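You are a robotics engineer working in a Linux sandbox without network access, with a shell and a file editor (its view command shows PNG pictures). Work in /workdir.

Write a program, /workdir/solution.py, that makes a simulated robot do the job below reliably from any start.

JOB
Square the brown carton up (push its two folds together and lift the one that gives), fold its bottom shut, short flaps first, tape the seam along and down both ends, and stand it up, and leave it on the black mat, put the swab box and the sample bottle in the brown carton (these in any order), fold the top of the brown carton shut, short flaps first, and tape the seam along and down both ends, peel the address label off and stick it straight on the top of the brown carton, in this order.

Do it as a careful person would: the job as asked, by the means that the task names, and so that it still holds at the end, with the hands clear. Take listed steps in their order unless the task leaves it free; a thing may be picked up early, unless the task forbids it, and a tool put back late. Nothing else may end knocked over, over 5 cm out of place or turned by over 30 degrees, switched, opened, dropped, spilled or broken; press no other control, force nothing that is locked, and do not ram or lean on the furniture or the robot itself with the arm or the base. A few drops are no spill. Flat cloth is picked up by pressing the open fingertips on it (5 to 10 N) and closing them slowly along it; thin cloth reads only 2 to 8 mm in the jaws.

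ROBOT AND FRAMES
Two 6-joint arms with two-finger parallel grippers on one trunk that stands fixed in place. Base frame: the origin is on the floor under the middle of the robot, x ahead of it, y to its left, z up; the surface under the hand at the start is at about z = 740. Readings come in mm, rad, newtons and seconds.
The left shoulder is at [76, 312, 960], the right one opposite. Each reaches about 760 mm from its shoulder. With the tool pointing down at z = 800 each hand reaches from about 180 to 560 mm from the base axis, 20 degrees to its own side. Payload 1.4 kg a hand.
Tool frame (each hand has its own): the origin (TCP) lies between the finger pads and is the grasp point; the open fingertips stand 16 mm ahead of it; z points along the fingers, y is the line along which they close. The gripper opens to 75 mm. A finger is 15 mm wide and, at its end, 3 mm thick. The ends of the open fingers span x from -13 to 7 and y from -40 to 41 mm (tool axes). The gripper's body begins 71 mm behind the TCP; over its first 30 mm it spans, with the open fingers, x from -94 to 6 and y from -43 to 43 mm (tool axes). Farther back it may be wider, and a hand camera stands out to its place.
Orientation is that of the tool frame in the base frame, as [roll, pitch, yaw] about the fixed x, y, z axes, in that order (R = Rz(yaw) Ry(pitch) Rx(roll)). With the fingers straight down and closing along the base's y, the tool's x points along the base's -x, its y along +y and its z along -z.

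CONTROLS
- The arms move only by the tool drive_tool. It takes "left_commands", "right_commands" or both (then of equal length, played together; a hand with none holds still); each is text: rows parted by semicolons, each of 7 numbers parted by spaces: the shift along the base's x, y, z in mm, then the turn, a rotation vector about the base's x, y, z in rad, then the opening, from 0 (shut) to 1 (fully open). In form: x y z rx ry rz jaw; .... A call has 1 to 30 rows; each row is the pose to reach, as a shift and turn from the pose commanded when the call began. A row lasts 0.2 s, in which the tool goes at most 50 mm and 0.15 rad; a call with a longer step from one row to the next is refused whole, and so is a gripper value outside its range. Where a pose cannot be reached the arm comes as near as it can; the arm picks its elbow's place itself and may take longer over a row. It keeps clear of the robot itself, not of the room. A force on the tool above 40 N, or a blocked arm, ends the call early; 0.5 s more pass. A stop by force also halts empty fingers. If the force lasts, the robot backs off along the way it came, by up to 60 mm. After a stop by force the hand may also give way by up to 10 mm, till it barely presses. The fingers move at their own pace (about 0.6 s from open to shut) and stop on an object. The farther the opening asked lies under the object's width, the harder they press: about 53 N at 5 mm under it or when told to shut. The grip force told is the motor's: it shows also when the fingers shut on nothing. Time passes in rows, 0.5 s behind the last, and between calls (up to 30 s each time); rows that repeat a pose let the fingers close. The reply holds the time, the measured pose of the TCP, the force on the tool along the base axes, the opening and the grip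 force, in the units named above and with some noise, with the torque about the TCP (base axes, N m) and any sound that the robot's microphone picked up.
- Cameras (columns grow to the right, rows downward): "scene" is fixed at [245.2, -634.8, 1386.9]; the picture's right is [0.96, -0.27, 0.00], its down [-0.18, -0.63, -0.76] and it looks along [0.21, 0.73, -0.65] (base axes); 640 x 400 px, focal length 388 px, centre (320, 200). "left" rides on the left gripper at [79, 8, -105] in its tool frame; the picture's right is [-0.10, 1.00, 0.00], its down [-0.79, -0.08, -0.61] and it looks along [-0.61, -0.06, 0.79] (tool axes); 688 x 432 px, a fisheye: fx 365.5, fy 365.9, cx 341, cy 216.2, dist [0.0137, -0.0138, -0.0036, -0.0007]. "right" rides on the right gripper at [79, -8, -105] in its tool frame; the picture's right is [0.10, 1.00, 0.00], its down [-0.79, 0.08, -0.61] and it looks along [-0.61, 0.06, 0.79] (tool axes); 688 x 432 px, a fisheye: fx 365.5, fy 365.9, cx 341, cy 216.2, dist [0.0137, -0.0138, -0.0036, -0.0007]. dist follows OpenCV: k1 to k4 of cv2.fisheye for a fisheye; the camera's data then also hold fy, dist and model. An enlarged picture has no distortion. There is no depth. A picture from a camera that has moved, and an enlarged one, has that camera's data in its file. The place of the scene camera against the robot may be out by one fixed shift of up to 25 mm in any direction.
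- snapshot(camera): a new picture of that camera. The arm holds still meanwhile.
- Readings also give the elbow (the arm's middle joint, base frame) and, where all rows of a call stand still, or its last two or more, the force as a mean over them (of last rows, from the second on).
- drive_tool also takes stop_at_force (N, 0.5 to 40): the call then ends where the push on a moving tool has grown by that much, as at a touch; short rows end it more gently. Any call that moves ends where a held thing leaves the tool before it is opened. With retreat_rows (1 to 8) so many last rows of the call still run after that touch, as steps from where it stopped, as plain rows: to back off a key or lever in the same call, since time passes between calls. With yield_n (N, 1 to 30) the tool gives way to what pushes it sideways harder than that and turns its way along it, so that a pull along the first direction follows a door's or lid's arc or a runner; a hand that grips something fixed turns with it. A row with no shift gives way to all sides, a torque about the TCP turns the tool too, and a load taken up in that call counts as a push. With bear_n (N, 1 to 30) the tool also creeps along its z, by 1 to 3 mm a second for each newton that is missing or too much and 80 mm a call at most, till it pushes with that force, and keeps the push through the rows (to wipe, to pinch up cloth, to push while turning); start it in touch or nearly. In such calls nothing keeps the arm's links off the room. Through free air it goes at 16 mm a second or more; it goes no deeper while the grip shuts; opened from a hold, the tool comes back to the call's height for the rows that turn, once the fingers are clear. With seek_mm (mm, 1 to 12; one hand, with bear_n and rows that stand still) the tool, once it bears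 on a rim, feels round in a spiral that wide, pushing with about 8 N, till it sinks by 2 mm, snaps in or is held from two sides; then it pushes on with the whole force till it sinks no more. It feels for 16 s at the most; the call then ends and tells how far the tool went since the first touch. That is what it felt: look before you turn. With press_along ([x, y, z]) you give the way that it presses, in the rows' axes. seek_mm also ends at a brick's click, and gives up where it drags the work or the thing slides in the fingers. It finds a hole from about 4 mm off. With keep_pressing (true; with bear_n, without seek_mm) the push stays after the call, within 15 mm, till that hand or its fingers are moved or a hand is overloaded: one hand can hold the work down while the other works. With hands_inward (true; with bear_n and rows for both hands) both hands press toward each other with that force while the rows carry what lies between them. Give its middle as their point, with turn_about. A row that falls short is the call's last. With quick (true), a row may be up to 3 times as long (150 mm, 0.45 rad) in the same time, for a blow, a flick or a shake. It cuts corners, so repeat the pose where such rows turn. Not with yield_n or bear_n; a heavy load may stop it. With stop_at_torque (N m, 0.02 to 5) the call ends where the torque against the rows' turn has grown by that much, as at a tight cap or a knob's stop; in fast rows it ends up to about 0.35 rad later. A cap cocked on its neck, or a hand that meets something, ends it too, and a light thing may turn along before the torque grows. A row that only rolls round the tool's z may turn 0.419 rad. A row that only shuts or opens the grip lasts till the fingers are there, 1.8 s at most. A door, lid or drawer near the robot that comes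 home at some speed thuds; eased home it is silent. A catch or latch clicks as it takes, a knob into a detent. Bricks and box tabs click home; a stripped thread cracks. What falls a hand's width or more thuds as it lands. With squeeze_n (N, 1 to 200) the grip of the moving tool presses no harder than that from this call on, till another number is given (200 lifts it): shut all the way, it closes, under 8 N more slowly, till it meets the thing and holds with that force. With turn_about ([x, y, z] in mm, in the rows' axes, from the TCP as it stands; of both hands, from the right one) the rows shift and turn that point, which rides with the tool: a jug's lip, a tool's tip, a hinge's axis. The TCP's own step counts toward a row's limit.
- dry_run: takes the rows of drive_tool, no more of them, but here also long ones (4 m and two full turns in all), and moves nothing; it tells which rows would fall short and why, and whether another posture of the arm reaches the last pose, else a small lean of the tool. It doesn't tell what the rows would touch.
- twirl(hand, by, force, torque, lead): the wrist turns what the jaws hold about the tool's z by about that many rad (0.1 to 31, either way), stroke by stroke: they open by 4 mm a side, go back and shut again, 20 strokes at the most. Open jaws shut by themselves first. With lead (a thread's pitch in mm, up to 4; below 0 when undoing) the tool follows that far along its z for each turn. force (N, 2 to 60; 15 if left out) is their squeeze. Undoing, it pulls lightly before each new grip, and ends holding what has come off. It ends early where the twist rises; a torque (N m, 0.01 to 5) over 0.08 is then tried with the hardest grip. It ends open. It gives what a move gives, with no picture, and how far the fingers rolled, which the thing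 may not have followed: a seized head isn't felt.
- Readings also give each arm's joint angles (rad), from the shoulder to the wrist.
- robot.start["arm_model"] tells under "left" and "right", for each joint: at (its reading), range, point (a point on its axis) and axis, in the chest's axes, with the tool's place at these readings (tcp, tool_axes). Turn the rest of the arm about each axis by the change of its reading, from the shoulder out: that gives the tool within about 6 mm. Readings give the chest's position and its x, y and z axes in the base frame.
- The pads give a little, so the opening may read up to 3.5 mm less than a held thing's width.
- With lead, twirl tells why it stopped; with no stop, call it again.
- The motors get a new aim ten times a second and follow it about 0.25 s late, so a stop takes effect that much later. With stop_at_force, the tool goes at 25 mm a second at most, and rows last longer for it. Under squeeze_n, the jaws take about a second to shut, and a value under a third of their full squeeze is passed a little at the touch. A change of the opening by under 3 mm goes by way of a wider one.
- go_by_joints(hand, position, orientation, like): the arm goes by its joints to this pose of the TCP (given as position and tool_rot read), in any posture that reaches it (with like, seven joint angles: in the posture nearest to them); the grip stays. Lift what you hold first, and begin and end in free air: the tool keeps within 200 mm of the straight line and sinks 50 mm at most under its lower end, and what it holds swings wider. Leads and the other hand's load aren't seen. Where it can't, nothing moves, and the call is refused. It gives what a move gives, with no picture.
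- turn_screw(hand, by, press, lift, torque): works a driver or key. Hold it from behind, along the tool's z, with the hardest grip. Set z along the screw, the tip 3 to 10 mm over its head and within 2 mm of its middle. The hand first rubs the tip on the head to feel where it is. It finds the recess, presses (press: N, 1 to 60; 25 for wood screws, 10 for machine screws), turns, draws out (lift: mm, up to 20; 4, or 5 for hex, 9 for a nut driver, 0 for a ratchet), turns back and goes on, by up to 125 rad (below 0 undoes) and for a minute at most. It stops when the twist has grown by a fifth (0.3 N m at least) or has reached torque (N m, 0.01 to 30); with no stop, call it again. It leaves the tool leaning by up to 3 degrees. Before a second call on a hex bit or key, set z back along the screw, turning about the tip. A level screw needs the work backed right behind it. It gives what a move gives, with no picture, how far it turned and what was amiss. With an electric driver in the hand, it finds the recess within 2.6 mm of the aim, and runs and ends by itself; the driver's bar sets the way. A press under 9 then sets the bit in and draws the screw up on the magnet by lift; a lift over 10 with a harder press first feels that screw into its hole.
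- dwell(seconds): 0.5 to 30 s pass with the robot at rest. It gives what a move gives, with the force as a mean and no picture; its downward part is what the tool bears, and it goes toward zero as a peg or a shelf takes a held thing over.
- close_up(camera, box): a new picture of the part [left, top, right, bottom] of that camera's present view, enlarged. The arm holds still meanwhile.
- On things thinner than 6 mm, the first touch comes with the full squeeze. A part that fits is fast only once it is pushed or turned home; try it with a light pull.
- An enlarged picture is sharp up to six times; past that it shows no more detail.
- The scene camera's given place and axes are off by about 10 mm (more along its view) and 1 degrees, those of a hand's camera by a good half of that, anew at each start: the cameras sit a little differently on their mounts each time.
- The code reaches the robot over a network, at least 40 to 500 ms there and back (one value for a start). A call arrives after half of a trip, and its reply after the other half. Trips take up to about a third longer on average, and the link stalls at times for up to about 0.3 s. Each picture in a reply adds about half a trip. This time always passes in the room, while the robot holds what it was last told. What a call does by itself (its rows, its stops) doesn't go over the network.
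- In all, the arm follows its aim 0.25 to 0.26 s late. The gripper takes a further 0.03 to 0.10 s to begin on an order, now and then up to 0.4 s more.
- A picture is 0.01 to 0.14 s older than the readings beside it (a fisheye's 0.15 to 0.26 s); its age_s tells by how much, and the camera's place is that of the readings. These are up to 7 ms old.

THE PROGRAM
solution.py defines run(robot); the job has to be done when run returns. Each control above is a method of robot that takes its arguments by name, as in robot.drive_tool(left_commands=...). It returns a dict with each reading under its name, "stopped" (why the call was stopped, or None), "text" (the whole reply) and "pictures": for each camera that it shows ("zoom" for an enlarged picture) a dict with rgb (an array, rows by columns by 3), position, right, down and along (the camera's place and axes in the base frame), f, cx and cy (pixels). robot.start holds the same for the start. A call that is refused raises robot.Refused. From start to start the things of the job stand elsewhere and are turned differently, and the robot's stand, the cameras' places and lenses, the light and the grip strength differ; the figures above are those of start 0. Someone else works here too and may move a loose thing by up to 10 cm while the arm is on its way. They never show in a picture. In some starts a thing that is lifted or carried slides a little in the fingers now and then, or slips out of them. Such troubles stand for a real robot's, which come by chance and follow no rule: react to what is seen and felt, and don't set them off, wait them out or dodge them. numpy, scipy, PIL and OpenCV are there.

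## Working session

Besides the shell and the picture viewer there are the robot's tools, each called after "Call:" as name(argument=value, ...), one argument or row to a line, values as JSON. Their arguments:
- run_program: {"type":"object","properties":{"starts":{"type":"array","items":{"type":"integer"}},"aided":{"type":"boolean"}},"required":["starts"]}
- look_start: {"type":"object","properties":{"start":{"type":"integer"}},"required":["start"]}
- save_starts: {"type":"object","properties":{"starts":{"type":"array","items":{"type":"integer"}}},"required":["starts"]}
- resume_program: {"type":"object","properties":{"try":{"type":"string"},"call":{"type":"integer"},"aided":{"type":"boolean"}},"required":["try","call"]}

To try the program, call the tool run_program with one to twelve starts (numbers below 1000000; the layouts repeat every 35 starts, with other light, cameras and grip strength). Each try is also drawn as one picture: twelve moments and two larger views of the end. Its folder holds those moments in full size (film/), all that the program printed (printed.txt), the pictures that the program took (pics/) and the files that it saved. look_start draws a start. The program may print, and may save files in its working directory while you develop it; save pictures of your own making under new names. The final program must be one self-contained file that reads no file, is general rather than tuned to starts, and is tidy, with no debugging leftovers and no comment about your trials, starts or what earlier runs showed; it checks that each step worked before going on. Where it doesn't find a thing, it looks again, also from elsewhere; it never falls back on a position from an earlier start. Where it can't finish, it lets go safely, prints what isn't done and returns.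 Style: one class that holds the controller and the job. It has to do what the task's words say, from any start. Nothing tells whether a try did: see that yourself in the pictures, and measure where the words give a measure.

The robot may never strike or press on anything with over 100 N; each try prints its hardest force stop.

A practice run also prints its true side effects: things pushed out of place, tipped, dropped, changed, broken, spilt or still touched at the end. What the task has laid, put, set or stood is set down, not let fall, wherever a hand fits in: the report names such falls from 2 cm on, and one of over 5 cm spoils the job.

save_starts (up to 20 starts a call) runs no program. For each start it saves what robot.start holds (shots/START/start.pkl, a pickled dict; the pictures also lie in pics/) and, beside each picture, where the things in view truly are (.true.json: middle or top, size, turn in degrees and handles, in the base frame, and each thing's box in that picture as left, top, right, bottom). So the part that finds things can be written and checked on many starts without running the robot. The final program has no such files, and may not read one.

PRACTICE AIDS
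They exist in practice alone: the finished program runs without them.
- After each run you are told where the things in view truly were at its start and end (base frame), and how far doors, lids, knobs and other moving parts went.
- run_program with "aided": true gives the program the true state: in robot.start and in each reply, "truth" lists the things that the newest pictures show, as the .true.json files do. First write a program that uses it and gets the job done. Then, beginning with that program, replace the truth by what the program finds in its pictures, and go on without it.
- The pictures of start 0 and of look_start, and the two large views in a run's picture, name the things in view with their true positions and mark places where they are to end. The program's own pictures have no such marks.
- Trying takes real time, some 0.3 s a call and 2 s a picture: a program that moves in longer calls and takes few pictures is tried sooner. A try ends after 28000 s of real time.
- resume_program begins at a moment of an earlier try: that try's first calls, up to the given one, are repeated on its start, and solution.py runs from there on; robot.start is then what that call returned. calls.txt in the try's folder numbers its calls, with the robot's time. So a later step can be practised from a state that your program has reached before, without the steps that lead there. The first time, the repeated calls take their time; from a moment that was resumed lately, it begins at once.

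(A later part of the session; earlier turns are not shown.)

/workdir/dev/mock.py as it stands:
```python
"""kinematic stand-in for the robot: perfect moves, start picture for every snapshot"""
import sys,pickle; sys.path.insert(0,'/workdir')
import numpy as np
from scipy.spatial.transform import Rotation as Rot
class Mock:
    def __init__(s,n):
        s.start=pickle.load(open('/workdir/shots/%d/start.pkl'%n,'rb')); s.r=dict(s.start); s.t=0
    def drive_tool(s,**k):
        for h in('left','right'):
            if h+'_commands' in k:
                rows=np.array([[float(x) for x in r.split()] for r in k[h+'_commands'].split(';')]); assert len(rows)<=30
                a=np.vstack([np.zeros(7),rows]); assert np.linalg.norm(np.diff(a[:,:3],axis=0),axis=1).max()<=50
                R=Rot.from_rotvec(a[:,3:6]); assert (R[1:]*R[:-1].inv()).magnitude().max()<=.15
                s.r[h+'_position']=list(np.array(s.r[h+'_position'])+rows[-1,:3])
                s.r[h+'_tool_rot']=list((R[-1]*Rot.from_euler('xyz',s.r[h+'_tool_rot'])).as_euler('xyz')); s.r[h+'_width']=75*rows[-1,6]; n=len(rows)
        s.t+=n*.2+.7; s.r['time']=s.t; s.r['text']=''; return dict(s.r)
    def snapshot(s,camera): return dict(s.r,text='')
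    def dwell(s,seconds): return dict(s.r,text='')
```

```bash
cd /workdir; cat src/d0_survey.py src/d1_square.py src/d9_work.py src/e_run.py src/z_dev.py
```

```text
    # ------------------------------------------------------------------------- the survey

    def furnish(self, margin=0):
        """Places the furniture round the mat."""
        for name, corners in FURNITURE.items():
            middle, half, axes = solid(self.places["mat"], corners)
            self.solids[name] = [(middle, half + (margin, margin, 0), axes)]

    def survey(self):
        """Calibrates both arms on the flat carton and the mat."""
        view = self.develop("right", self.robot.start["pictures"]["right"])
        for heading in (0, 25, -25, None):
            flat = self.fit([view], "flat", (420, -50, 0), (250, 250, 90))[0]
            right, seen = fill([view], SHAPES["flat"], flat)
            if right > 0.75 and seen > 0.3:
                break
            if heading is None:
                raise RuntimeError("the flat carton is not in sight")
            self.travel("right", aim((280, -200 + 4 * heading, 990), rz(heading) @ ry(-12) @ DOWN, 1), hold=1)
            view = self.snap("right")
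        self.places["mat"], self.places["flat"] = flat * (1, 1, 0), flat
        self.furnish(70)
        self.solids["things"] = [solid(flat * (1, 1, 0), block(600, 900, TABLE, 830))]
        views = []
        for hand in ("right", "left"):
            self.park("left" if hand == "right" else "right")
            for count in range(9):
                view = self.peer(hand, at(self.places["flat"], 750 * Z), (330, 450), (45, 88), 25, ["things"])
                self.place_on_flat(view)
                views.append(view)
                if count >= 3:
                    self.find_apexes(hand, [view for view in views if view.hand == hand])
                if self.register(view, ["flat"], (14, 7, 4), (12, 3)):
                    self.places["flat"] = self.calibrate(self.places["flat"])
                if self.arms[hand].apexes is not None:
                    break
        for view in views:
            view.eye = self.eye(view.hand, view.q)
        self.places["mat"] = self.fit(views, "mat", self.places["flat"] * (1, 1, 0), (130, 130, 3))[0]
        for _ in range(2):
            self.sightings = []
            placed = [view for view in views if self.register(view, ["mat", "flat"], (12, 6, 3), (6, 1.5))]
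            if len(placed) < 5:
                raise RuntimeError("the mat's edges are not clear in the pictures")
            self.places["flat"] = self.sighted_flat = self.calibrate(self.places["flat"])
            for view in views:
                view.eye = self.eye(view.hand, view.q)
        self.furnish()
        self.places["flat"] = self.right_way_round(views, self.places["flat"])
        for hand, side in SIDES.items():
            views.append(self.look(hand, at(self.places["mat"], (40, 270 * side, 770)), ignore=["things"]))
        for name, (_, middle, spread) in HAUNTS.items():
            self.note(name, self.fit(views, name, self.places["mat"] + middle, spread, 4000)[0])
        self.homes = dict(self.places)
        del self.solids["things"]
        self.note("carton", self.places["flat"], "flat")
        self.views = views

    @staticmethod
    def right_way_round(views, flat):
        """Of the flat carton's two headings, the one that has the slots between its upper flaps at its left."""
        def slots(place):
            lines = grid(np.arange(22, 39, 2), np.r_[-112:-59:4, 60:113:4], [751])[:, (1, 0, 2)].reshape(9, -1, 3)
            depth = 0
            for view in views:
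                pixels = project(view.eye, at(place, lines)).clip(-1, WIDTH)
                clear = sample(view.hidden.astype(np.float32), pixels).max(0) == 0
                light = sample(view.light, pixels)[:, clear].sum(1)
                depth += np.median(light) - light.min()
            return depth

        return max((vec(*flat[:2], wrap(flat[2] + turn)) for turn in (0, 180)), key=slots)

    def place_on_flat(self, view):
        """Turns a picture's camera pose until the flat carton's silhouette fits."""
        local = (at(self.places["flat"], SHAPES["flat"][0][1]) - view.eye[0]) @ view.eye[1]
        toward = unit(local.mean(0))

        def score(changes):
            moved = (local - changes[:, None, 3:] * toward) @ spin(changes[:, :3])
            return cover(view, "brown", project((ZERO, np.eye(3)), moved))

        change = climb(score, np.zeros(4), (10, 10, 10, 30), self.rng)[0]
        view.eye = view.eye[0] + view.eye[1] @ toward * change[3], view.eye[1] @ spin(change[:3])

    # ------------------------------------------------------------------------- squaring

    def clear_of_things(self, place, points, ignore=()):
        """The gap between points of the carton at these places and the other things."""
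        return box_gap(at(place[..., None, :], points), 0, self.obstacles(("carton", *ignore)))

    def views_of(self, place, height):
        """A picture of the carton from each hand."""
        return [self.look(hand, at(place, height * Z), distance=(300, 400), steep=(30, 65)) for hand in SIDES]

    def see_tube(self, near):
        """Finds the lying carton; gives the place of its lowest wall and the angle by which it is open."""
        views = self.views_of(near, 790)
        found = climb(lambda x: match(views, [("brown", tube(x[:, 3].clip(0, 135)), 1)], x[:, :3]),
                      np.r_[near, 50], (90, 90, 30, 55), self.rng, 3000, 13)[0]
        place, angle = found[:3], found[3].clip(0, 135)
        self.places["carton"], self.solids["carton"] = place, [solid(place, tube(angle))]
        self.trace("tube", views, [("brown", tube(angle), 1)], place, angle)
        return place, angle

    def squaring_leeway(self, x, y, yaw, along, pitch):
        place = vec(x, y, yaw)

        def tip(side, y, z, lean):
            return on(place, vec(along, y, z), leaning(side, pitch, lean), 0)

        ways = {"left": [tip(1, END + 18, 745, 35)], "right": [tip(-1, -258, 745, 18), tip(-1, -58, 872, 10)]}
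        for hand, side in SIDES.items():
            ways[hand].append(pinch(place, side, vec(-35, 0, 815.5), 30, 20))
        walls = np.vstack([grid(np.linspace(-120, 120, 7), [y], [z]) for y, z in ((-243, 748), (END, 748), (130, 815))])
        on_table = x - (self.places["mat"][0] - 95)
        return np.minimum(self.leeway(ways, ["carton"]), np.minimum(self.clear_of_things(place, walls), on_table + 25))

    def align_flat(self, place):
        """Drags the flat carton until it can be opened where it lies; gives its place and the hands' settings."""
        mat = self.places["mat"]
        for _ in range(8):
            site, best = self.choose(self.squaring_leeway, (*place[:2], 0, 0, 5),
                                     (mat[0] - 70, mat[1] - 60, -18, -30, 0), (mat[0] + 90, mat[1] + 170, 18, 30, 35))
            settings, leeway = self.choose(lambda along, pitch: self.squaring_leeway(*(place + 0 * along[:, None]).T,
                                                                                     along, pitch),
                                           (0, 5), (-30, 0), (30, 35))
            self.trace("site", site, best, place, settings, leeway)
            if abs(place[2]) < 20 and leeway > min(10, best - 4):
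                return place, settings
            place = self.see_tube(self.drag(place, site[:3]))[0]
        raise RuntimeError("the flat carton does not come to a place where it can be opened")

    def drag(self, place, site):
        """Slides the flat carton toward a site under both hands' fingertips; gives where it should then be."""
        start, site = (at(spot, (0, -70, 0)) + spot * Z for spot in (place, site))
        outline = np.vstack([rim(*FLAT_SIZE, 748)[0][::5], SHAPES["flat"][0][1][:4]])
        tight = max(0, 15 - self.clear_of_things(start, outline))

        def tips(side, goal, pitch, lean, share, z=753, force=0):
            line = (start + share * (goal - start)) * (1, 1, 0) + (share - 0.5) * (goal - start) * Z
            return aim(at(line, (0, 90 * side, z)), leaning(side, pitch, lean), 0, -force * Z)

        def leeway(x, y, yaw, pitch, lean):
            goal = vec(x, y, yaw)
            ways = both(lambda side: [tips(side, goal, pitch, lean, share) for share in (0, 1)])
            gaps = [self.clear_of_things(start + share * (goal - start), outline) + tight * (1 - share)
                    for share in (0.25, 0.5, 0.75, 1)]
            return np.minimum(self.leeway(ways, ["carton"]), np.min(gaps, 0))

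        low, high = start - (120, 120, 45), start + (120, 120, 45)
        *goal, pitch, lean = self.choose(leeway, (*site.clip(low, high), 10, 12), (*low, 5, 10), (*high, 45, 45), 12)[0]
        goal = np.array(goal)
        self.trace("drag", start, goal, pitch, lean)
        self.bring(**both(lambda side: tips(side, goal, pitch, lean, 0, 790)))
        self.move(10, 1, **both(lambda side: [tips(side, goal, pitch, lean, 0, force=force) for force in (0, 5)]))
        self.move(10, 2, **both(lambda side: [tips(side, goal, pitch, lean, share, force=5)
                                              for share in (0.25, 0.5, 0.75, 1, 1.1)]))
        self.move(15, **both(lambda side: tips(side, goal, pitch, lean, 1.1, 790)))
        return at(goal, (0, 70, 0)) + goal * Z

    def square(self):
        """Opens the flat carton and bends its walls past square, so that they spring back to square."""
        place, angle = self.see_tube(at(self.places["flat"], (0, 70, 0)) + self.places["flat"] * Z)
        for _ in range(4):
            settings = 0, 10
            if angle < 25:
                place, settings = self.align_flat(place)
            self.open_tube(place, angle, *settings)
            place, angle = self.see_tube(place)
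            if angle > 76:
                self.angle = angle
                return
        raise RuntimeError("the carton does not stay open")

    def open_tube(self, place, angle, along, pitch):
        """Pushes the two folds together, lifts the one that gives, then squeezes on until the walls are past square."""
        def tip(side, y, z, lean, force):
            return on(place, vec(along, y, z), leaning(side, pitch, lean), 0, force)

        def squeeze(angle, push, tilt=0, rise=0, off=0, down=0):
            """Both folds, the carton being open by that angle and tilted up at its left."""
            slope, corner = angle - tilt, 2 + angle / 30
            left = vec(-100 + 200 * cos(tilt) + 4 + off - rise ** 2 / 400, 744.5 + 200 * sin(tilt) + rise)
            right = vec(-104 - 140 * cos(slope) - off, 745 + 140 * sin(slope) - corner)
            force = push * np.r_[0, unit(right - left)]
            resting = tilt == rise == 0
            return {"left": tip(1, *left, 35, force * (1, 1, 0) - 2 * Z if resting else force),
                    "right": tip(-1, *right, max(10, 18 - angle / 9), -force - down * Z)}

        def play(*stages, hold=1):
            self.move(8, hold, **{hand: [stage[hand] for stage in stages] for hand in SIDES})

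        angle = angle if angle > 12 else 0
        beside = squeeze(angle, 0, off=13)
        self.bring(**{hand: shifted(target, 45 * Z) for hand, target in beside.items()})
        self.reach(**{hand: shifted(target, 12 * Z) for hand, target in beside.items()})
        play(squeeze(angle, 0, off=13, down=2), squeeze(angle, 4, down=2))
        self.trace("touch")
        if angle == 0:
            play(squeeze(0, 13, down=2), squeeze(0, 14, rise=20, down=2))
            self.trace("lift")
            play(squeeze(0, 26, rise=20, down=2), squeeze(0, 27, rise=40, down=2), hold=3)
            self.trace("lift")
            play(squeeze(0, 17, rise=50, down=2), squeeze(10, 16, rise=25), squeeze(20, 15))
            self.trace("rock")
        for step in range(max(30, int(angle) // 10 * 10 + 10), 111, 20):
            play(*(squeeze(a, np.interp(a, (30, 50, 70, 90), (14, 8.5, 6.5, 6))) for a in (step - 10, step)))
            self.trace("arc", step)
        for tilt in (10, 20, 28):
            play(squeeze(110 + tilt, 8, tilt))
            self.trace("over", tilt)
        play(squeeze(138, 8, 28), hold=15)
        play(*(squeeze(110 + tilt, 2 + tilt / 8, tilt) for tilt in (20, 10, 0)))
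        self.trace("back")
        play(squeeze(98, 1), squeeze(86, 0), squeeze(84, 0, off=12))
        self.trace("off")

    def steps(self):
        return [("survey the table", self.survey), ("square the carton up", self.square)]

def run(robot):
    Packer(robot).work()


# ================================================================ DEV
import sys, pickle, time, traceback
np.set_printoptions(precision=1, suppress=True, linewidth=200)
_call = Packer.call
def _dcall(self, control, **a):
    self.n += 1
    try: r = _call(self, control, **a)
    except Exception as e:
        print('   REFUSED', self.n, control, str(e)[:200]); raise
    for t in r.get('truth') or []: self.T[t['name']] = dict(t, n=self.n)
    known = ('stops so far', 'time', 'left_', 'right_', 'chest', 'left joints allow', 'right joints allow', 'taken')
    for l in r['text'].split('\n'):
        if l and not l.startswith(known) and 'times; it has' not in l and 'heard: rip' != l.strip(): print('   [%d] %s' % (self.n, l[:230]))
    return r
Packer.call = _dcall
def rel(self, p):
    """true base position -> my frame"""
    M = self.T['black mat']['top']; p = np.array(p, float)
    return at(self.places['mat'], p - (M[0], M[1], 0))
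def tplace(self, name, off=(0, 0, 0), dyaw=0):
    t = self.T.get(name)
    if t is None or 'black mat' not in self.T: return np.full(3, np.nan)
    p = rel(self, np.array(t['centre']) + rz(t['yaw']) @ np.array(off, float))
    return vec(p[0], p[1], wrap(t['yaw'] + dyaw + self.places['mat'][2]))
def draw(self, views, shapes, name, scale=.5):
    ims = []
    for v in views:
        im = v.rgb[..., ::-1].clip(0, 255).astype('u1').copy(); im[v.hidden] = im[v.hidden] // 2 + np.array([40, 0, 40], 'u1')
        for shape, place in shapes:
            for k, c, w in (SHAPES[shape] if isinstance(shape, str) else shape):
                if w > 0: cv2.polylines(im, [cv2.convexHull(project(v.eye, at(place, c)).clip(-3e3, 3e3).round().astype('i4'))], True, (0, 255, 0), 1, cv2.LINE_AA)
        ims.append(cv2.resize(im[20:520, 60:940], None, fx=scale, fy=scale, interpolation=cv2.INTER_AREA))
    while len(ims) > 4 and len(ims) % 4: ims.append(ims[0] * 0)
    cv2.imwrite(name + '.jpg', np.vstack([np.hstack(ims[i:i + 4]) for i in range(0, len(ims), 4)]))
def dsave(self, name):
    d = {k: v for k, v in self.__dict__.items() if k not in ('robot', 'views')}
    d['arms'] = {h: {k: v for k, v in vars(a).items() if k != 'lens'} for h, a in self.arms.items()}
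    d['lensinfo'] = self.lensinfo
    pickle.dump(d, open(name + '.pkl', 'wb'))
def dload(robot, path):
    d = pickle.load(open(path, 'rb')); self = Packer.__new__(Packer); self.__dict__.update(d); self.robot = robot
    self.arms = {h: SimpleNamespace(**a) for h, a in d['arms'].items()}
    for h, p in d['lensinfo'].items():
        self.arms[h].lens = cv2.fisheye.initUndistortRectifyMap(np.array([[p['f'], 0, p['cx']], [0, p['fy'], p['cy']], [0, 0, 1]]), np.array(p['dist'], float), np.eye(3), np.array([[FOCAL, 0, MIDDLE[0]], [0, FOCAL, MIDDLE[1]], [0, 0, 1]]), (WIDTH, HEIGHT), cv2.CV_32FC1)
    return self
def cstate(self):
    o = []
    for n, t in sorted(self.T.items()):
        if n.startswith('brown carton ') and 'now' in t and n.split()[2] + n.split()[3] != 'rightwall' and n.split()[2] + n.split()[3] != 'backwall' and (abs(t['now']) > 2.5):
            o.append(''.join(x[0] for x in n.split()[2:4]).upper() + ('=' if t.get('n') == self.n else '~') + '%d' % t['now'])
    t = self.T.get('brown carton')
    return ('C%s%s y%d t%d ' % ('=' if t.get('n') == self.n else '~', rel(self, t['centre']).round().astype(int), t['yaw'], t['tilt']) if t else '') + ' '.join(o)
def fmt(x):
    if isinstance(x, (np.ndarray, list, tuple)): return '(' + ' '.join(fmt(y) for y in x) + ')'
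    return '%.0f' % x if isinstance(x, (float, np.floating)) and abs(x) > 3 else '%.1f' % x if isinstance(x, (float, np.floating)) else str(x)
def trace(self, tag, *a):
    if a and isinstance(a[0], list) and isinstance(a[0][0], SimpleNamespace):
        self.sheet = getattr(self, 'sheet', 0) + 1
        draw(self, a[0], [(a[1], a[2]), ('mat', self.places['mat'])], 'v%02d_%s' % (self.sheet, tag.replace(' ', '_'))); a = a[2:]
        print(self.n, tag, *map(fmt, a), cstate(self) if 'black mat' in self.T else ''); return
    if tag in ('site', 'drag', 'plan'): print(self.n, tag, *map(fmt, a)); return
    print(self.n, tag, *map(fmt, a), *('%s%s F%s' % (h[0], fmt(self.where(h)), fmt(np.round(self.reply[h + '_ft_force']).astype(int))) for h in SIDES), cstate(self) if 'black mat' in self.T else '')
Packer.trace = trace
```

```bash
cd /workdir; cat src/hook.py; ls dev; cat dev/ld.py; ls runs | tail -15
```

```text
RESUME, FIRST, LAST = None, 0, 99
def run(robot):
    sys.stdout = open('log.txt', 'w', buffering=1); t0 = time.process_time()
    if RESUME: self = dload(robot, RESUME)
    else:
        self = Packer(robot); self.n = 0; self.T = {t['name']: t for t in robot.start.get('truth') or []}
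        self.lensinfo = {h: {k: v for k, v in robot.start['pictures'][h].items() if k != 'rgb'} for h in SIDES}
    try:
        for k, (name, step) in enumerate(self.steps()):
            if FIRST <= k <= LAST:
                step(); dsave(self, 'step%d' % k); print('DONE', k, name, 'call', self.n, 'time', self.reply['time'])
                if k == 0: surveyed(self)
    except Exception: print(*traceback.format_exc().splitlines()[-9:], sep='\n')
    print('calls', self.n, 'cpu %.0f' % (time.process_time() - t0), 'time', self.reply['time'])
def surveyed(self):
    V = self.views
    S = [(n, self.places[n]) for n in ('mat', 'flat', 'gun', 'box', 'bottle', 'label')]; draw(self, V, S, 'survey')
    if 'black mat' not in self.T: return
    o = ['mat' + fmt(self.places['mat'] - vec(*self.T['black mat']['top'][:2], 0)), 'flat' + fmt(self.places['flat'] - tplace(self, 'brown carton', (70, 0, 0), 90)), 'apex', *[fmt((a.apexes - project(a.mount, APEXES)).ravel()) if a.apexes is not None else None for a in self.arms.values()]]
    for n, tn, dy in (('gun', 'red tape gun', 0), ('box', 'swab box', 0), ('bottle', 'sample bottle', 0), ('label', 'address label', 90)):
        p = self.places[n]; e = p - tplace(self, tn, dyaw=dy); e[2] = wrap(e[2], 180 if n == 'box' else 360) * (n != 'bottle'); o.append(n + fmt(e))
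    print(*o)
__pycache__
cal1.py
cal2.py
fitk.py
geo.py
hold1.py
hold2.py
ld.py
lib.py
mock.py
mont.py
reach.py
rect.py
s1.py
s2.py
s3.py
s4.py
s5.py
s6.py
s7.py
s8.py
sheet.py
shots.py
t1.py
t2.py
t3.py
t4.py
t5.py
t6.py
vis.py
import sys,glob; sys.path.insert(0,'/workdir/dev')
from mock import *
exec(''.join(open(f).read() for f in sorted(glob.glob('/workdir/src/[a-e]*_*.py')))+open('/workdir/src/z_dev.py').read())
Packer.call=_call
def views(run):
    V=pickle.load(open(glob.glob('/workdir/runs/%s*/views.pkl'%run)[0],'rb'))
    for v in V: v.rgb,v.red,v.yellow,v.light=(x.astype('f4') for x in (v.rgb,v.red,v.yellow,v.light))
    return V
050_start14
050_start4
050_start9
051_start26
052_start3
053_start3
054_start3
055_start16
055_start25
055_start26
055_start31
056_start0
056_start26
057_start0
057_start26
```

```bash
cd /workdir; R=057 N=80 ./logs; R=056 N=60 ./logs
```

```text
== 057_start0
DONE 0 survey the table call 23 time 40.6
mat(1.2 13 1.5) flat(6 -2.8 1.5) apex (-7 -5 8 -6) (-27 2.8 -10 6) gun(11 1.5 0.4) box(1.9 3 5) bottle(2.7 2.6 0.0) label(1.1 5 1.2)
27 tube (391 -74 -4) 1.9 C=[385 -75 744] y-94 t0 
27 site (390 -27 -1.1 -14 4) 25 (391 -74 -4) (-1.1 7) 12
33 touch l(396 26 744) F(-2 3 1) r(371 -313 743) F(1 -3 0) C=[387 -73 744] y-94 t0 
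34 lift l(397 23 763) F(5 12 -1) r(373 -310 744) F(-3 -11 0) C=[391 -73 756] y-94 t3 
35 lift l(398 17 784) F(3 24 0) r(374 -307 746) F(-2 -23 -3) C=[392 -74 770] y-95 t6 
36 rock l(396 26 744) F(0 15 5) r(375 -303 791) F(-1 -14 1) C=[392 -69 758] y-94 t8 
37 arc 30 l(396 27 744) F(4 13 5) r(375 -299 811) F(-1 -15 2) C=[392 -68 764] y-94 t12 
38 arc 50 l(397 28 744) F(2 10 6) r(374 -290 844) F(-1 -16 3) C=[392 -64 774] y-95 t17 
39 arc 70 l(397 30 743) F(-2 8 6) r(370 -279 870) F(-3 -22 6) C=[391 -61 781] y-96 t22 
40 arc 90 l(397 30 743) F(3 7 6) r(381 -173 881) F(-4 -3 0) C=[391 -70 746] y-95 t0 LW=91
41 arc 110 l(398 28 743) F(-1 10 4) r(374 -137 868) F(-5 -7 0) C=[384 -92 750] y-99 t3 LT=6 LW=119
42 over 10 l(395 15 784) F(1 7 -4) r(379 -131 871) F(-2 -8 6) C=[ 376 -100  770] y-101 t15 LT=3 LW=135
43 over 20 l(395 13 809) F(-1 9 -8) r(379 -134 876) F(-1 -13 19) C=[377 -93 780] y-100 t22 LW=135
44 over 28 l(394 6 831) F(4 9 -9) r(377 -140 880) F(0 -15 26) C=[377 -90 789] y-100 t27 LW=135
46 back l(398 28 743) F(-2 5 5) r(380 -132 871) F(-4 -2 2) C=[375 -99 752] y-101 t5 LT=3 LW=125
47 off l(400 35 743) F(0 -2 2) r(375 -196 885) F(1 2 9) C=[378 -99 744] y-100 t0 LW=94
51 tube (372 -88 -7) 91 C=[380 -85 744] y-100 t0 LW=91
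DONE 1 square the carton up call 51 time 100.6
calls 51 cpu 9 time 100.6
== 057_start26
DONE 0 survey the table call 22 time 35.5
mat(3 -5 -1.5) flat(2.0 2.8 -0.6) apex (-8 8 -4 7) (-7 -8 -4 -8) gun(5 0.2 -1.4) box(1.6 2.7 0.8) bottle(1.4 6 0.0) label(1.8 4 0.8)
26 tube (344 -61 114) 1.7 C=[348 -59 744] y26 t0 
26 site (369 2.3 5 -15 10) -1.8 (344 -61 114) (-26 22) -648
26 drag (408 -32 114) (350 -67 71) 10 12
35 tube (290 -62 81) 1.2 C=[287 -61 744] y-7 t0 
35 site (358 -2.5 -0.2 -17 19) 2.4 (290 -62 81) (-8 16) -164
35 drag (359 -73 81) (332 -52 58) 9 15
44 tube (265 -22 65) 1.7 C~[267 -23 744] y-25 t0 
44 site (358 -2.2 0.2 -14 21) 2.4 (265 -22 65) (0.0 5) -122
44 drag (328 -52 65) (337 -59 36) 5 16
53 tube (290 -8 44) 0.0 C=[291  -9 744] y-46 t0 
53 site (359 -2.2 -0.2 -22 21) 4 (290 -8 44) (-25 6) -38
53 drag (339 -58 44) (352 -73 1.5) 8 13
62 tube (353 -6 4) 0.0 C~[349  -8 744] y-84 t0 
62 site (354 0.5 0.1 -1.6 17) -1.6 (353 -6 4) (0.0 5) -15
62 drag (358 -76 4) (356 -65 -0.1) 11 12
71 tube (352 -7 1.2) 1.9 C~[350  -8 744] y-84 t0 
71 site (356 -2.8 0.1 -21 7) -0.5 (352 -7 1.2) (-7 8) -7
71 drag (354 -77 1.2) (355 -72 -0.2) 10 12
80 tube (351 -8 1.4) 1.1 C=[353  -4 744] y-87 t0 
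80 site (360 -1.5 -0.1 -29 20) 4 (351 -8 1.4) (-4 7) -8
80 drag (353 -78 1.4) (360 -70 -0.5) 10 12
89 tube (356 -1.7 -0.7) 1.5 C~[356  -2 744] y-89 t0 
89 site (360 -1.7 -0.1 -26 19) 4 (356 -1.7 -0.7) (-14 14) -0.9
89 drag (355 -72 -0.7) (357 -72 -0.9) 10 12
98 tube (357 -1.0 -1.0) 0.4 C~[356  -2 744] y-89 t0 
  File "solution.py", line 1156, in run
    step(); dsave(self, 'step%d' % k); print('DONE', k, name, 'call', self.n, 'time', self.reply['time'])
    ~~~~^^
  File "solution.py", line 1025, in square
    place, settings = self.align_flat(place)
                      ~~~~~~~~~~~~~~~^^^^^^^
  File "solution.py", line 989, in align_flat
    raise RuntimeError("the flat carton does not come to a place where it can be opened")
RuntimeError: the flat carton does not come to a place where it can be opened
calls 98 cpu 21 time 191.3
== 056_start0
DONE 0 survey the table call 24 time 36.5
mat(6 17 1.6) flat(4 -4 0.4) apex (-6 0.5 8 -2.1) (-27 7 -11 11) gun(6 -4 -1.3) box(7 2.1 3) bottle(6 4 0.0) label(8 -1.4 -1.2)
28 tube (390 -72 -1.6) 2.6 C=[390 -72 744] y-94 t0 
28 site (390 -46 -0.3 -0.0 5) 25 (390 -72 -1.6) (-23 22) 20
33 touch l(367 31 746) F(0 5 2) r(358 -308 744) F(0 -4 0) C=[391 -66 744] y-94 t0 
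34 lift 12 0 l(368 28 747) F(0 11 0) r(360 -307 746) F(0 -10 0) C=[392 -68 744] y-93 t0 
35 lift 14 20 l(369 25 767) F(1 11 -2) r(360 -308 744) F(0 -13 -1) C=[393 -69 757] y-93 t3 
36 lift 26 20 l(370 22 772) F(1 23 0) r(363 -305 747) F(0 -24 -3) C=[395 -70 760] y-93 t4 
37 lift 27 40 l(373 13 798) F(-2 27 4) r(362 -308 744) F(-1 -26 -3) C=[397 -75 768] y-94 t14 LW=15
38 lift 16 50 l(375 13 805) F(0 16 0) r(360 -312 744) F(0 -14 -2) C=[397 -77 772] y-95 t16 LW=17
39 rock l(365 27 746) F(-1 16 4) r(365 -299 792) F(0 -14 1) C=[391 -68 744] y-92 t0 LW=21
40 arc 30 l(365 27 746) F(0 16 4) r(367 -289 814) F(-1 -16 4) C=[392 -68 744] y-92 t0 LW=30
41 arc 40 l(365 28 745) F(-5 15 7) r(367 -276 834) F(0 -12 6) C=[392 -68 744] y-92 t0 LW=41
42 arc 50 l(365 29 744) F(-1 10 6) r(368 -262 848) F(-1 -10 7) C=[393 -68 744] y-92 t0 LW=49
43 arc 60 l(367 28 746) F(1 5 0) r(368 -232 862) F(0 -4 2) C=[394 -71 744] y-92 t0 LW=66
44 arc 70 l(368 26 745) F(0 3 0) r(364 -213 869) F(-2 -2 1) C=[392 -75 744] y-93 t0 LW=75
45 arc 80 l(368 26 745) F(0 2 0) r(362 -189 876) F(-2 -2 0) C=[391 -75 745] y-93 t1 LW=85
46 arc 90 l(368 27 746) F(1 4 1) r(359 -175 874) F(-3 -5 1) C=[390 -75 744] y-94 t0 LW=91
47 alone 92 l(374 159 912) F(0 0 -2) r(357 -170 867) F(0 -1 1) C=[397  10 744] y-96 t0 LW=38
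48 over l(374 159 912) F(0 0 -1) r(360 -79 825) F(-2 -2 1) C=[400  22 744] y-97 t0 LW=30
53 tube (402 22 -4) 30 C=[401  22 744] y-97 t0 LW=30
58 touch l(406 124 744) F(0 4 1) r(387 -198 811) F(2 -3 1) C=[401  25 744] y-97 t0 LW=30
59 arc 40 l(406 122 745) F(1 12 0) r(389 -177 836) F(-2 -13 10) C=[401  25 744] y-97 t0 LW=43
60 arc 50 l(406 109 751) F(-1 2 -1) r(395 -142 853) F(1 -2 -1) C=[401   8 749] y-97 t2 LW=71
61 arc 60 l(405 112 749) F(-2 0 -1) r(396 -126 866) F(-4 -3 0) C=[401  11 751] y-96 t1 LW=74
62 arc 70 l(406 118 745) F(-1 1 0) r(395 -115 873) F(-4 -2 0) C=[402  16 752] y-96 t4 LW=74
63 arc 80 l(406 118 745) F(0 2 -1) r(396 -93 877) F(-3 -2 0) C=[402  17 752] y-96 t4 LW=84
64 arc 90 l(406 121 744) F(1 4 -1) r(393 -80 877) F(-2 -5 1) C=[400  18 752] y-97 t3 LW=89
   [65] the left forearm leant on something, up to 32 N
   [65] stopped in row 17 (left hand): the arm was blocked (forearm on something outside); the commanded pose is now the measured one
  File "solution.py", line 1068, in open_tube
    self.move(15, left=[stop(0, off=3), stop(0, 25, 40, 30, 0), stop(0, 35, 170, 200, 0)], right=over(95, 7))
    ~~~~~~~~~^^^^^^^^^^^^^^^^^^^^^^^^^^^^^^^^^^^^^^^^^^^^^^^^^^^^^^^^^^^^^^^^^^^^^^^^^^^^^^^^^^^^^^^^^^^^^^^^
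  File "solution.py", line 537, in move
    return self.drive(orders, {hand: jaw[1:] for hand, jaw in jaws.items()}, hold)
           ~~~~~~~~~~^^^^^^^^^^^^^^^^^^^^^^^^^^^^^^^^^^^^^^^^^^^^^^^^^^^^^^^^^^^^^
  File "solution.py", line 507, in drive
    raise RuntimeError("a move was cut short: %s" % (reply["stopped"] or "out of reach"))
RuntimeError: a move was cut short: stopped in row 17 (left hand): the arm was blocked (forearm on something outside); the commanded pose is now the measured one
calls 65 cpu 9 time 116.4
== 056_start26
DONE 0 survey the table call 25 time 38.9
mat(15 -16 -2.6) flat(5 5 -1.6) apex (-7 13 37 -14) (-8 -4 -4 -4) gun(6 1.5 -0.8) box(7 6 -0.6) bottle(9 10 0.0) label(2.8 6 0.9)
29 tube (362 -74 115) 0.0 C=[359 -71 744] y26 t0 
29 site (408 -77 14 17 15) 7 (362 -74 115) (-22 19) -693
29 drag (425 -45 115) (362 -104 70) 9 12
38 tube (302 -92 85) 1.2 C=[303 -91 744] y-3 t0 
38 site (359 -8 -0.4 -5 16) 1.0 (302 -92 85) (-16 28) -152
38 drag (372 -98 85) (347 -68 52) 12 14
47 tube (310 -68 81) 0.0 C=[310 -68 744] y-7 t0 
47 site (357 -11 -0.4 -10 11) 1.0 (310 -68 81) (-17 30) -136
47 drag (379 -79 81) (337 -74 48) 7 12
56 tube (307 -67 77) 1.3 C=[304 -66 744] y-11 t0 
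56 site (358 -12 -0.5 -7 15) 1.0 (307 -67 77) (-11 22) -124
56 drag (375 -82 77) (343 -84 50) 13 12
65 tube (302 -69 76) 2.5 C=[302 -67 744] y-12 t0 
65 site (356 -6 -0.1 0.8 17) 1.0 (302 -69 76) (-9 17) -121
65 drag (370 -87 76) (348 -69 53) 15 20
   [68] stopped in row 6 (left hand): the force on the tool passed its limit at 42 N (the readings are from after the stop); the commanded pose is now the measured one
  File "solution.py", line 1012, in drag
    self.move(10, 1, **both(lambda side: [tips(side, goal, pitch, lean, 0, force=force) for force in (0, 5)]))
    ~~~~~~~~~^^^^^^^^^^^^^^^^^^^^^^^^^^^^^^^^^^^^^^^^^^^^^^^^^^^^^^^^^^^^^^^^^^^^^^^^^^^^^^^^^^^^^^^^^^^^^^^^^
  File "solution.py", line 537, in move
    return self.drive(orders, {hand: jaw[1:] for hand, jaw in jaws.items()}, hold)
           ~~~~~~~~~~^^^^^^^^^^^^^^^^^^^^^^^^^^^^^^^^^^^^^^^^^^^^^^^^^^^^^^^^^^^^^
  File "solution.py", line 507, in drive
    raise RuntimeError("a move was cut short: %s" % (reply["stopped"] or "out of reach"))
RuntimeError: a move was cut short: stopped in row 6 (left hand): the force on the tool passed its limit at 42 N (the readings are from after the stop); the commanded pose is now the measured one
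calls 68 cpu 17 time 129.1
```

```bash
cd /workdir; for r in 026 027 032 033; do echo "#### $r"; f=runs/${r}_start3/solution.py; awk '/^def run/{p=1} p' $f | head -75; done
```

```text
#### 026
def run(robot):
    tolog()
    d=Dev(robot,'/workdir/runs/014_start3/held.pkl')
    C=A(380,63,817)
    both(d,[pinch(d,C+A(0,0,110),135,20,0),pinch(d,C+A(0,0,50),125,55,0),pinch(d,C,118,55,0)]); brief(d)
    both(d,[pinch(d,C,103,55,0),pinch(d,C,103,55,7)],v=6,hold=2); brief(d); d.zoomat(C,170)
    E=A(430,-20,0); L=[]
    for f in np.linspace(0,1,10):
        th=80*f; z=742+121*sind(th)+73*cosd(th)+12
        L.append(pinch(d,A(*(C+(E-C)*f)[:2],z),103,55-th,7))
    both(d,L[:5],v=15,w=.08,hold=1); brief(d)
    both(d,L[5:],v=15,w=.08,hold=1); brief(d); d.zoomat(E+Z*860,170)
    both(d,[pinch(d,E+Z*861,103,-25,7)],v=5,hold=2); brief(d)
    both(d,[pinch(d,E+Z*861,103,-25,0),pinch(d,E+Z*861,125,-25,0)],v=8,hold=2); brief(d); d.zoomat(E+Z*860,170)
    for n in d.T:
        if 'flap' in n or 'wall' in n: print(n,d.T[n]['centre'])
    d.save('stood')
#### 027
def run(robot):
    tolog()
    d=Dev(robot,'/workdir/runs/026_start3/stood.pkl')
    C=A(417.5,-19.5,909.5)
    def sf(a,F,off=0,r=50):
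        o={}
        for h,s in SG.items():
            u=A(0,-s*sind(a),cosd(a)); n=A(0,s*cosd(a),sind(a))
            R=ry(-8)@rx(-s*np.interp(a,[0,90,135],[50,25,18]))@DOWN
            o[h]=d.push(h,tip(C+A(-35,s*101.5,0)+u*r+n*(2.5+off),R,0),-n*F)
        return o
    both(d,[sf(0,0,25)]); both(d,[sf(0,0,0)],v=8); brief(d)
    for a in (30,60,90):
        both(d,[sf(a-15,2),sf(a,2)],v=7,hold=2); brief(d,a)
    both(d,[sf(a,0) for a in(75,60,45,30,20)],v=7,hold=2); brief(d,'back')
    both(d,[sf(a,2) for a in(45,60,75,90,105,120)],v=7,hold=2); brief(d,120)
    both(d,[sf(a,2) for a in(135,145)],v=7,hold=2); brief(d,145)
    both(d,[sf(a,0) for a in(120,105,90,75,60)],v=7,hold=2); brief(d,'back'); d.zoomat(C,170)
    d.save('short')
#### 032
def run(robot):
    tolog()
    d=Dev(robot,'/workdir/runs/029_start3/short.pkl')
    C=A(420,-19.5,914.5); r=54
    RS={'right':ry(-15)@rx(38)@DOWN,'left':ry(-45)@rx(-25)@DOWN}
    SD={'left':-1,'right':1}
    tab={h:np.array([touch(C+A(s*71.5,0,0),A(s,0,0),a,r,RS[h])[0] for a in range(0,101,5)]) for h,s in SD.items()}
    def at(h,a): return A(*[np.interp(a,np.arange(0,101,5),tab[h][:,k]) for k in range(3)])
    def nrm(h,a): return A(SD[h]*cosd(a),0,sind(a))
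    def lf(h,a,F,off=0): return d.push(h,(at(h,a)+nrm(h,a)*off,RS[h],0),-nrm(h,a)*F)
    def meas(h):
        p,R=d.pose(h); p=p+R@A(1.5,0,16)-RS[h]@A(1.5,0,16)
        aa=np.arange(0,100); return aa[np.argmin([np.linalg.norm(at(h,a)-p) for a in aa])]
    d.go(left=[tip(C+A(-35,70,95),ry(-20)@rx(-30)@DOWN),tip(C+A(-95,60,95),RS['left']),lf('left',0,0,20)],right=[tip(C+A(-35,-70,95),ry(-15)@rx(35)@DOWN),tip(C+A(105,0,90),RS['right']),lf('right',0,0,18)])
    d.go(v=6,**{h:lf(h,0,0) for h in H}); brief(d)
    F={h:2. for h in H}; a=0
    for i in range(22):
        m={h:meas(h) for h in H}
        for h in H: F[h]=float(np.clip(F[h]+.15*(a-m[h]),0,14))
        if min(m.values())>=87: break
        a=min(90,min(m.values())+12)
        d.go(v=7,hold=1,**{h:lf(h,a,F[h]) for h in H})
        print('a',a,[meas(h) for h in H],np.round(list(F.values()),1),[wristF(d,h) for h in H]); brief(d)
    d.zoomat(C,150)
    d.call('dwell',seconds=6); brief(d); d.save('long')
#### 033
def run(robot):
    tolog()
    d=Dev(robot,'/workdir/runs/032_start3/long.pkl')
    C=A(418,-21,914.5); r=54
    RS={'right':ry(-15)@rx(38)@DOWN,'left':ry(-45)@rx(-25)@DOWN}
    SD={'left':-1,'right':1}
    def lf(h,a,F,off=0):
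        n=A(SD[h]*cosd(a),0,sind(a))
        return d.push(h,(touch(C+A(SD[h]*71.5,0,0),A(SD[h],0,0),a,r,RS[h])[0]+n*off,RS[h],0),-n*F)
    d.go(v=7,left=lf('left',90,10),hold=20); brief(d)
    d.go(v=7,**{h:[lf(h,a,0,3) for a in(75,60,45,35)] for h in H}); brief(d,'back')
    d.go(right=[(lf('right',35,0,3)[0]+A(0,0,45),None,0),(A(400,-200,980),ry(-15)@DOWN,1)],left=[(lf('left',35,0,3)[0]+A(-10,20,45),None,0)]); brief(d)
    RH=rz(-90)@ry(-45)@DOWN
    d.go(left=[tip(C+A(0,0,70),RH,.9)],hold=2); brief(d); d.snap('left')
    d.go(left=[tip(C+A(0,0,3),RH,.9),d.push('left',tip(C+A(0,0,3),RH,.9),(0,0,-20))],v=8,hold=2); brief(d)
    d.save('held')
    G=rz(10); C=A(414,-296,769)
    p=C+G@A(-75,-17,-3); R=G@DOWN
    d.go(right=[(p+A(0,0,160),R,.7),(p+A(0,0,40),R,.7)])
    d.go(right=(p,R,.7),v=15,hold=2); d.go(right=(p,R,0),hold=6)
    G=rz(72); C=A(440,-330,769); p2=C+G@A(-75,-17,-3); R2=G@DOWN
    d.go(right=[(p+A(0,0,70),R,0),(p2+A(0,0,70),R2,0),(p2+A(0,0,15),R2,0)])
    d.go(right=(p2,R2,0),v=5,hold=2); d.go(right=(p2,R2,.7),hold=3); d.thing('red tape gun')
    p3=C+G@GRIP2; R3=G@FL
    d.go(right=[(p2+A(0,0,110),R2,.7),(p2+A(0,0,110),DOWN,.7),(p3+A(0,0,110),R3,.7),(p3+A(0,0,40),R3,.7)])
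    d.go(right=(p3,R3,.7),v=15,hold=2); d.go(right=(p3,R3,0),hold=6); d.thing('red tape gun')
    d.go(right=(p3+A(0,0,60),R3,0),v=15,hold=2)
    k=d.kin['right']; tgt=gun2(d,(418,-170,880),Gof(90,62)); q1,e=k.ik(tgt[0],tgt[1],A(.3,.5,1.6,-.8,1.5,0)); print(q1,e)
    d.go(right=(p3+A(0,0,200),R3,0)); q0=d.q('right')
    way=[k.fk(q0+(q1-q0)*f)+(0,) for f in np.linspace(0,1,9)[1:]]
    for w in way: print(w[0],w[0]-(w[1]@FL.T)@(GRIP2-ROLLER))
    d.go(right=way,hold=2); d.show('right'); d.thing('red tape gun'); print(roller2(d)); brief(d)
    d.zoomat((418,-90,900),180); d.snap('left'); d.snap('right')
    d.save('hang')
```

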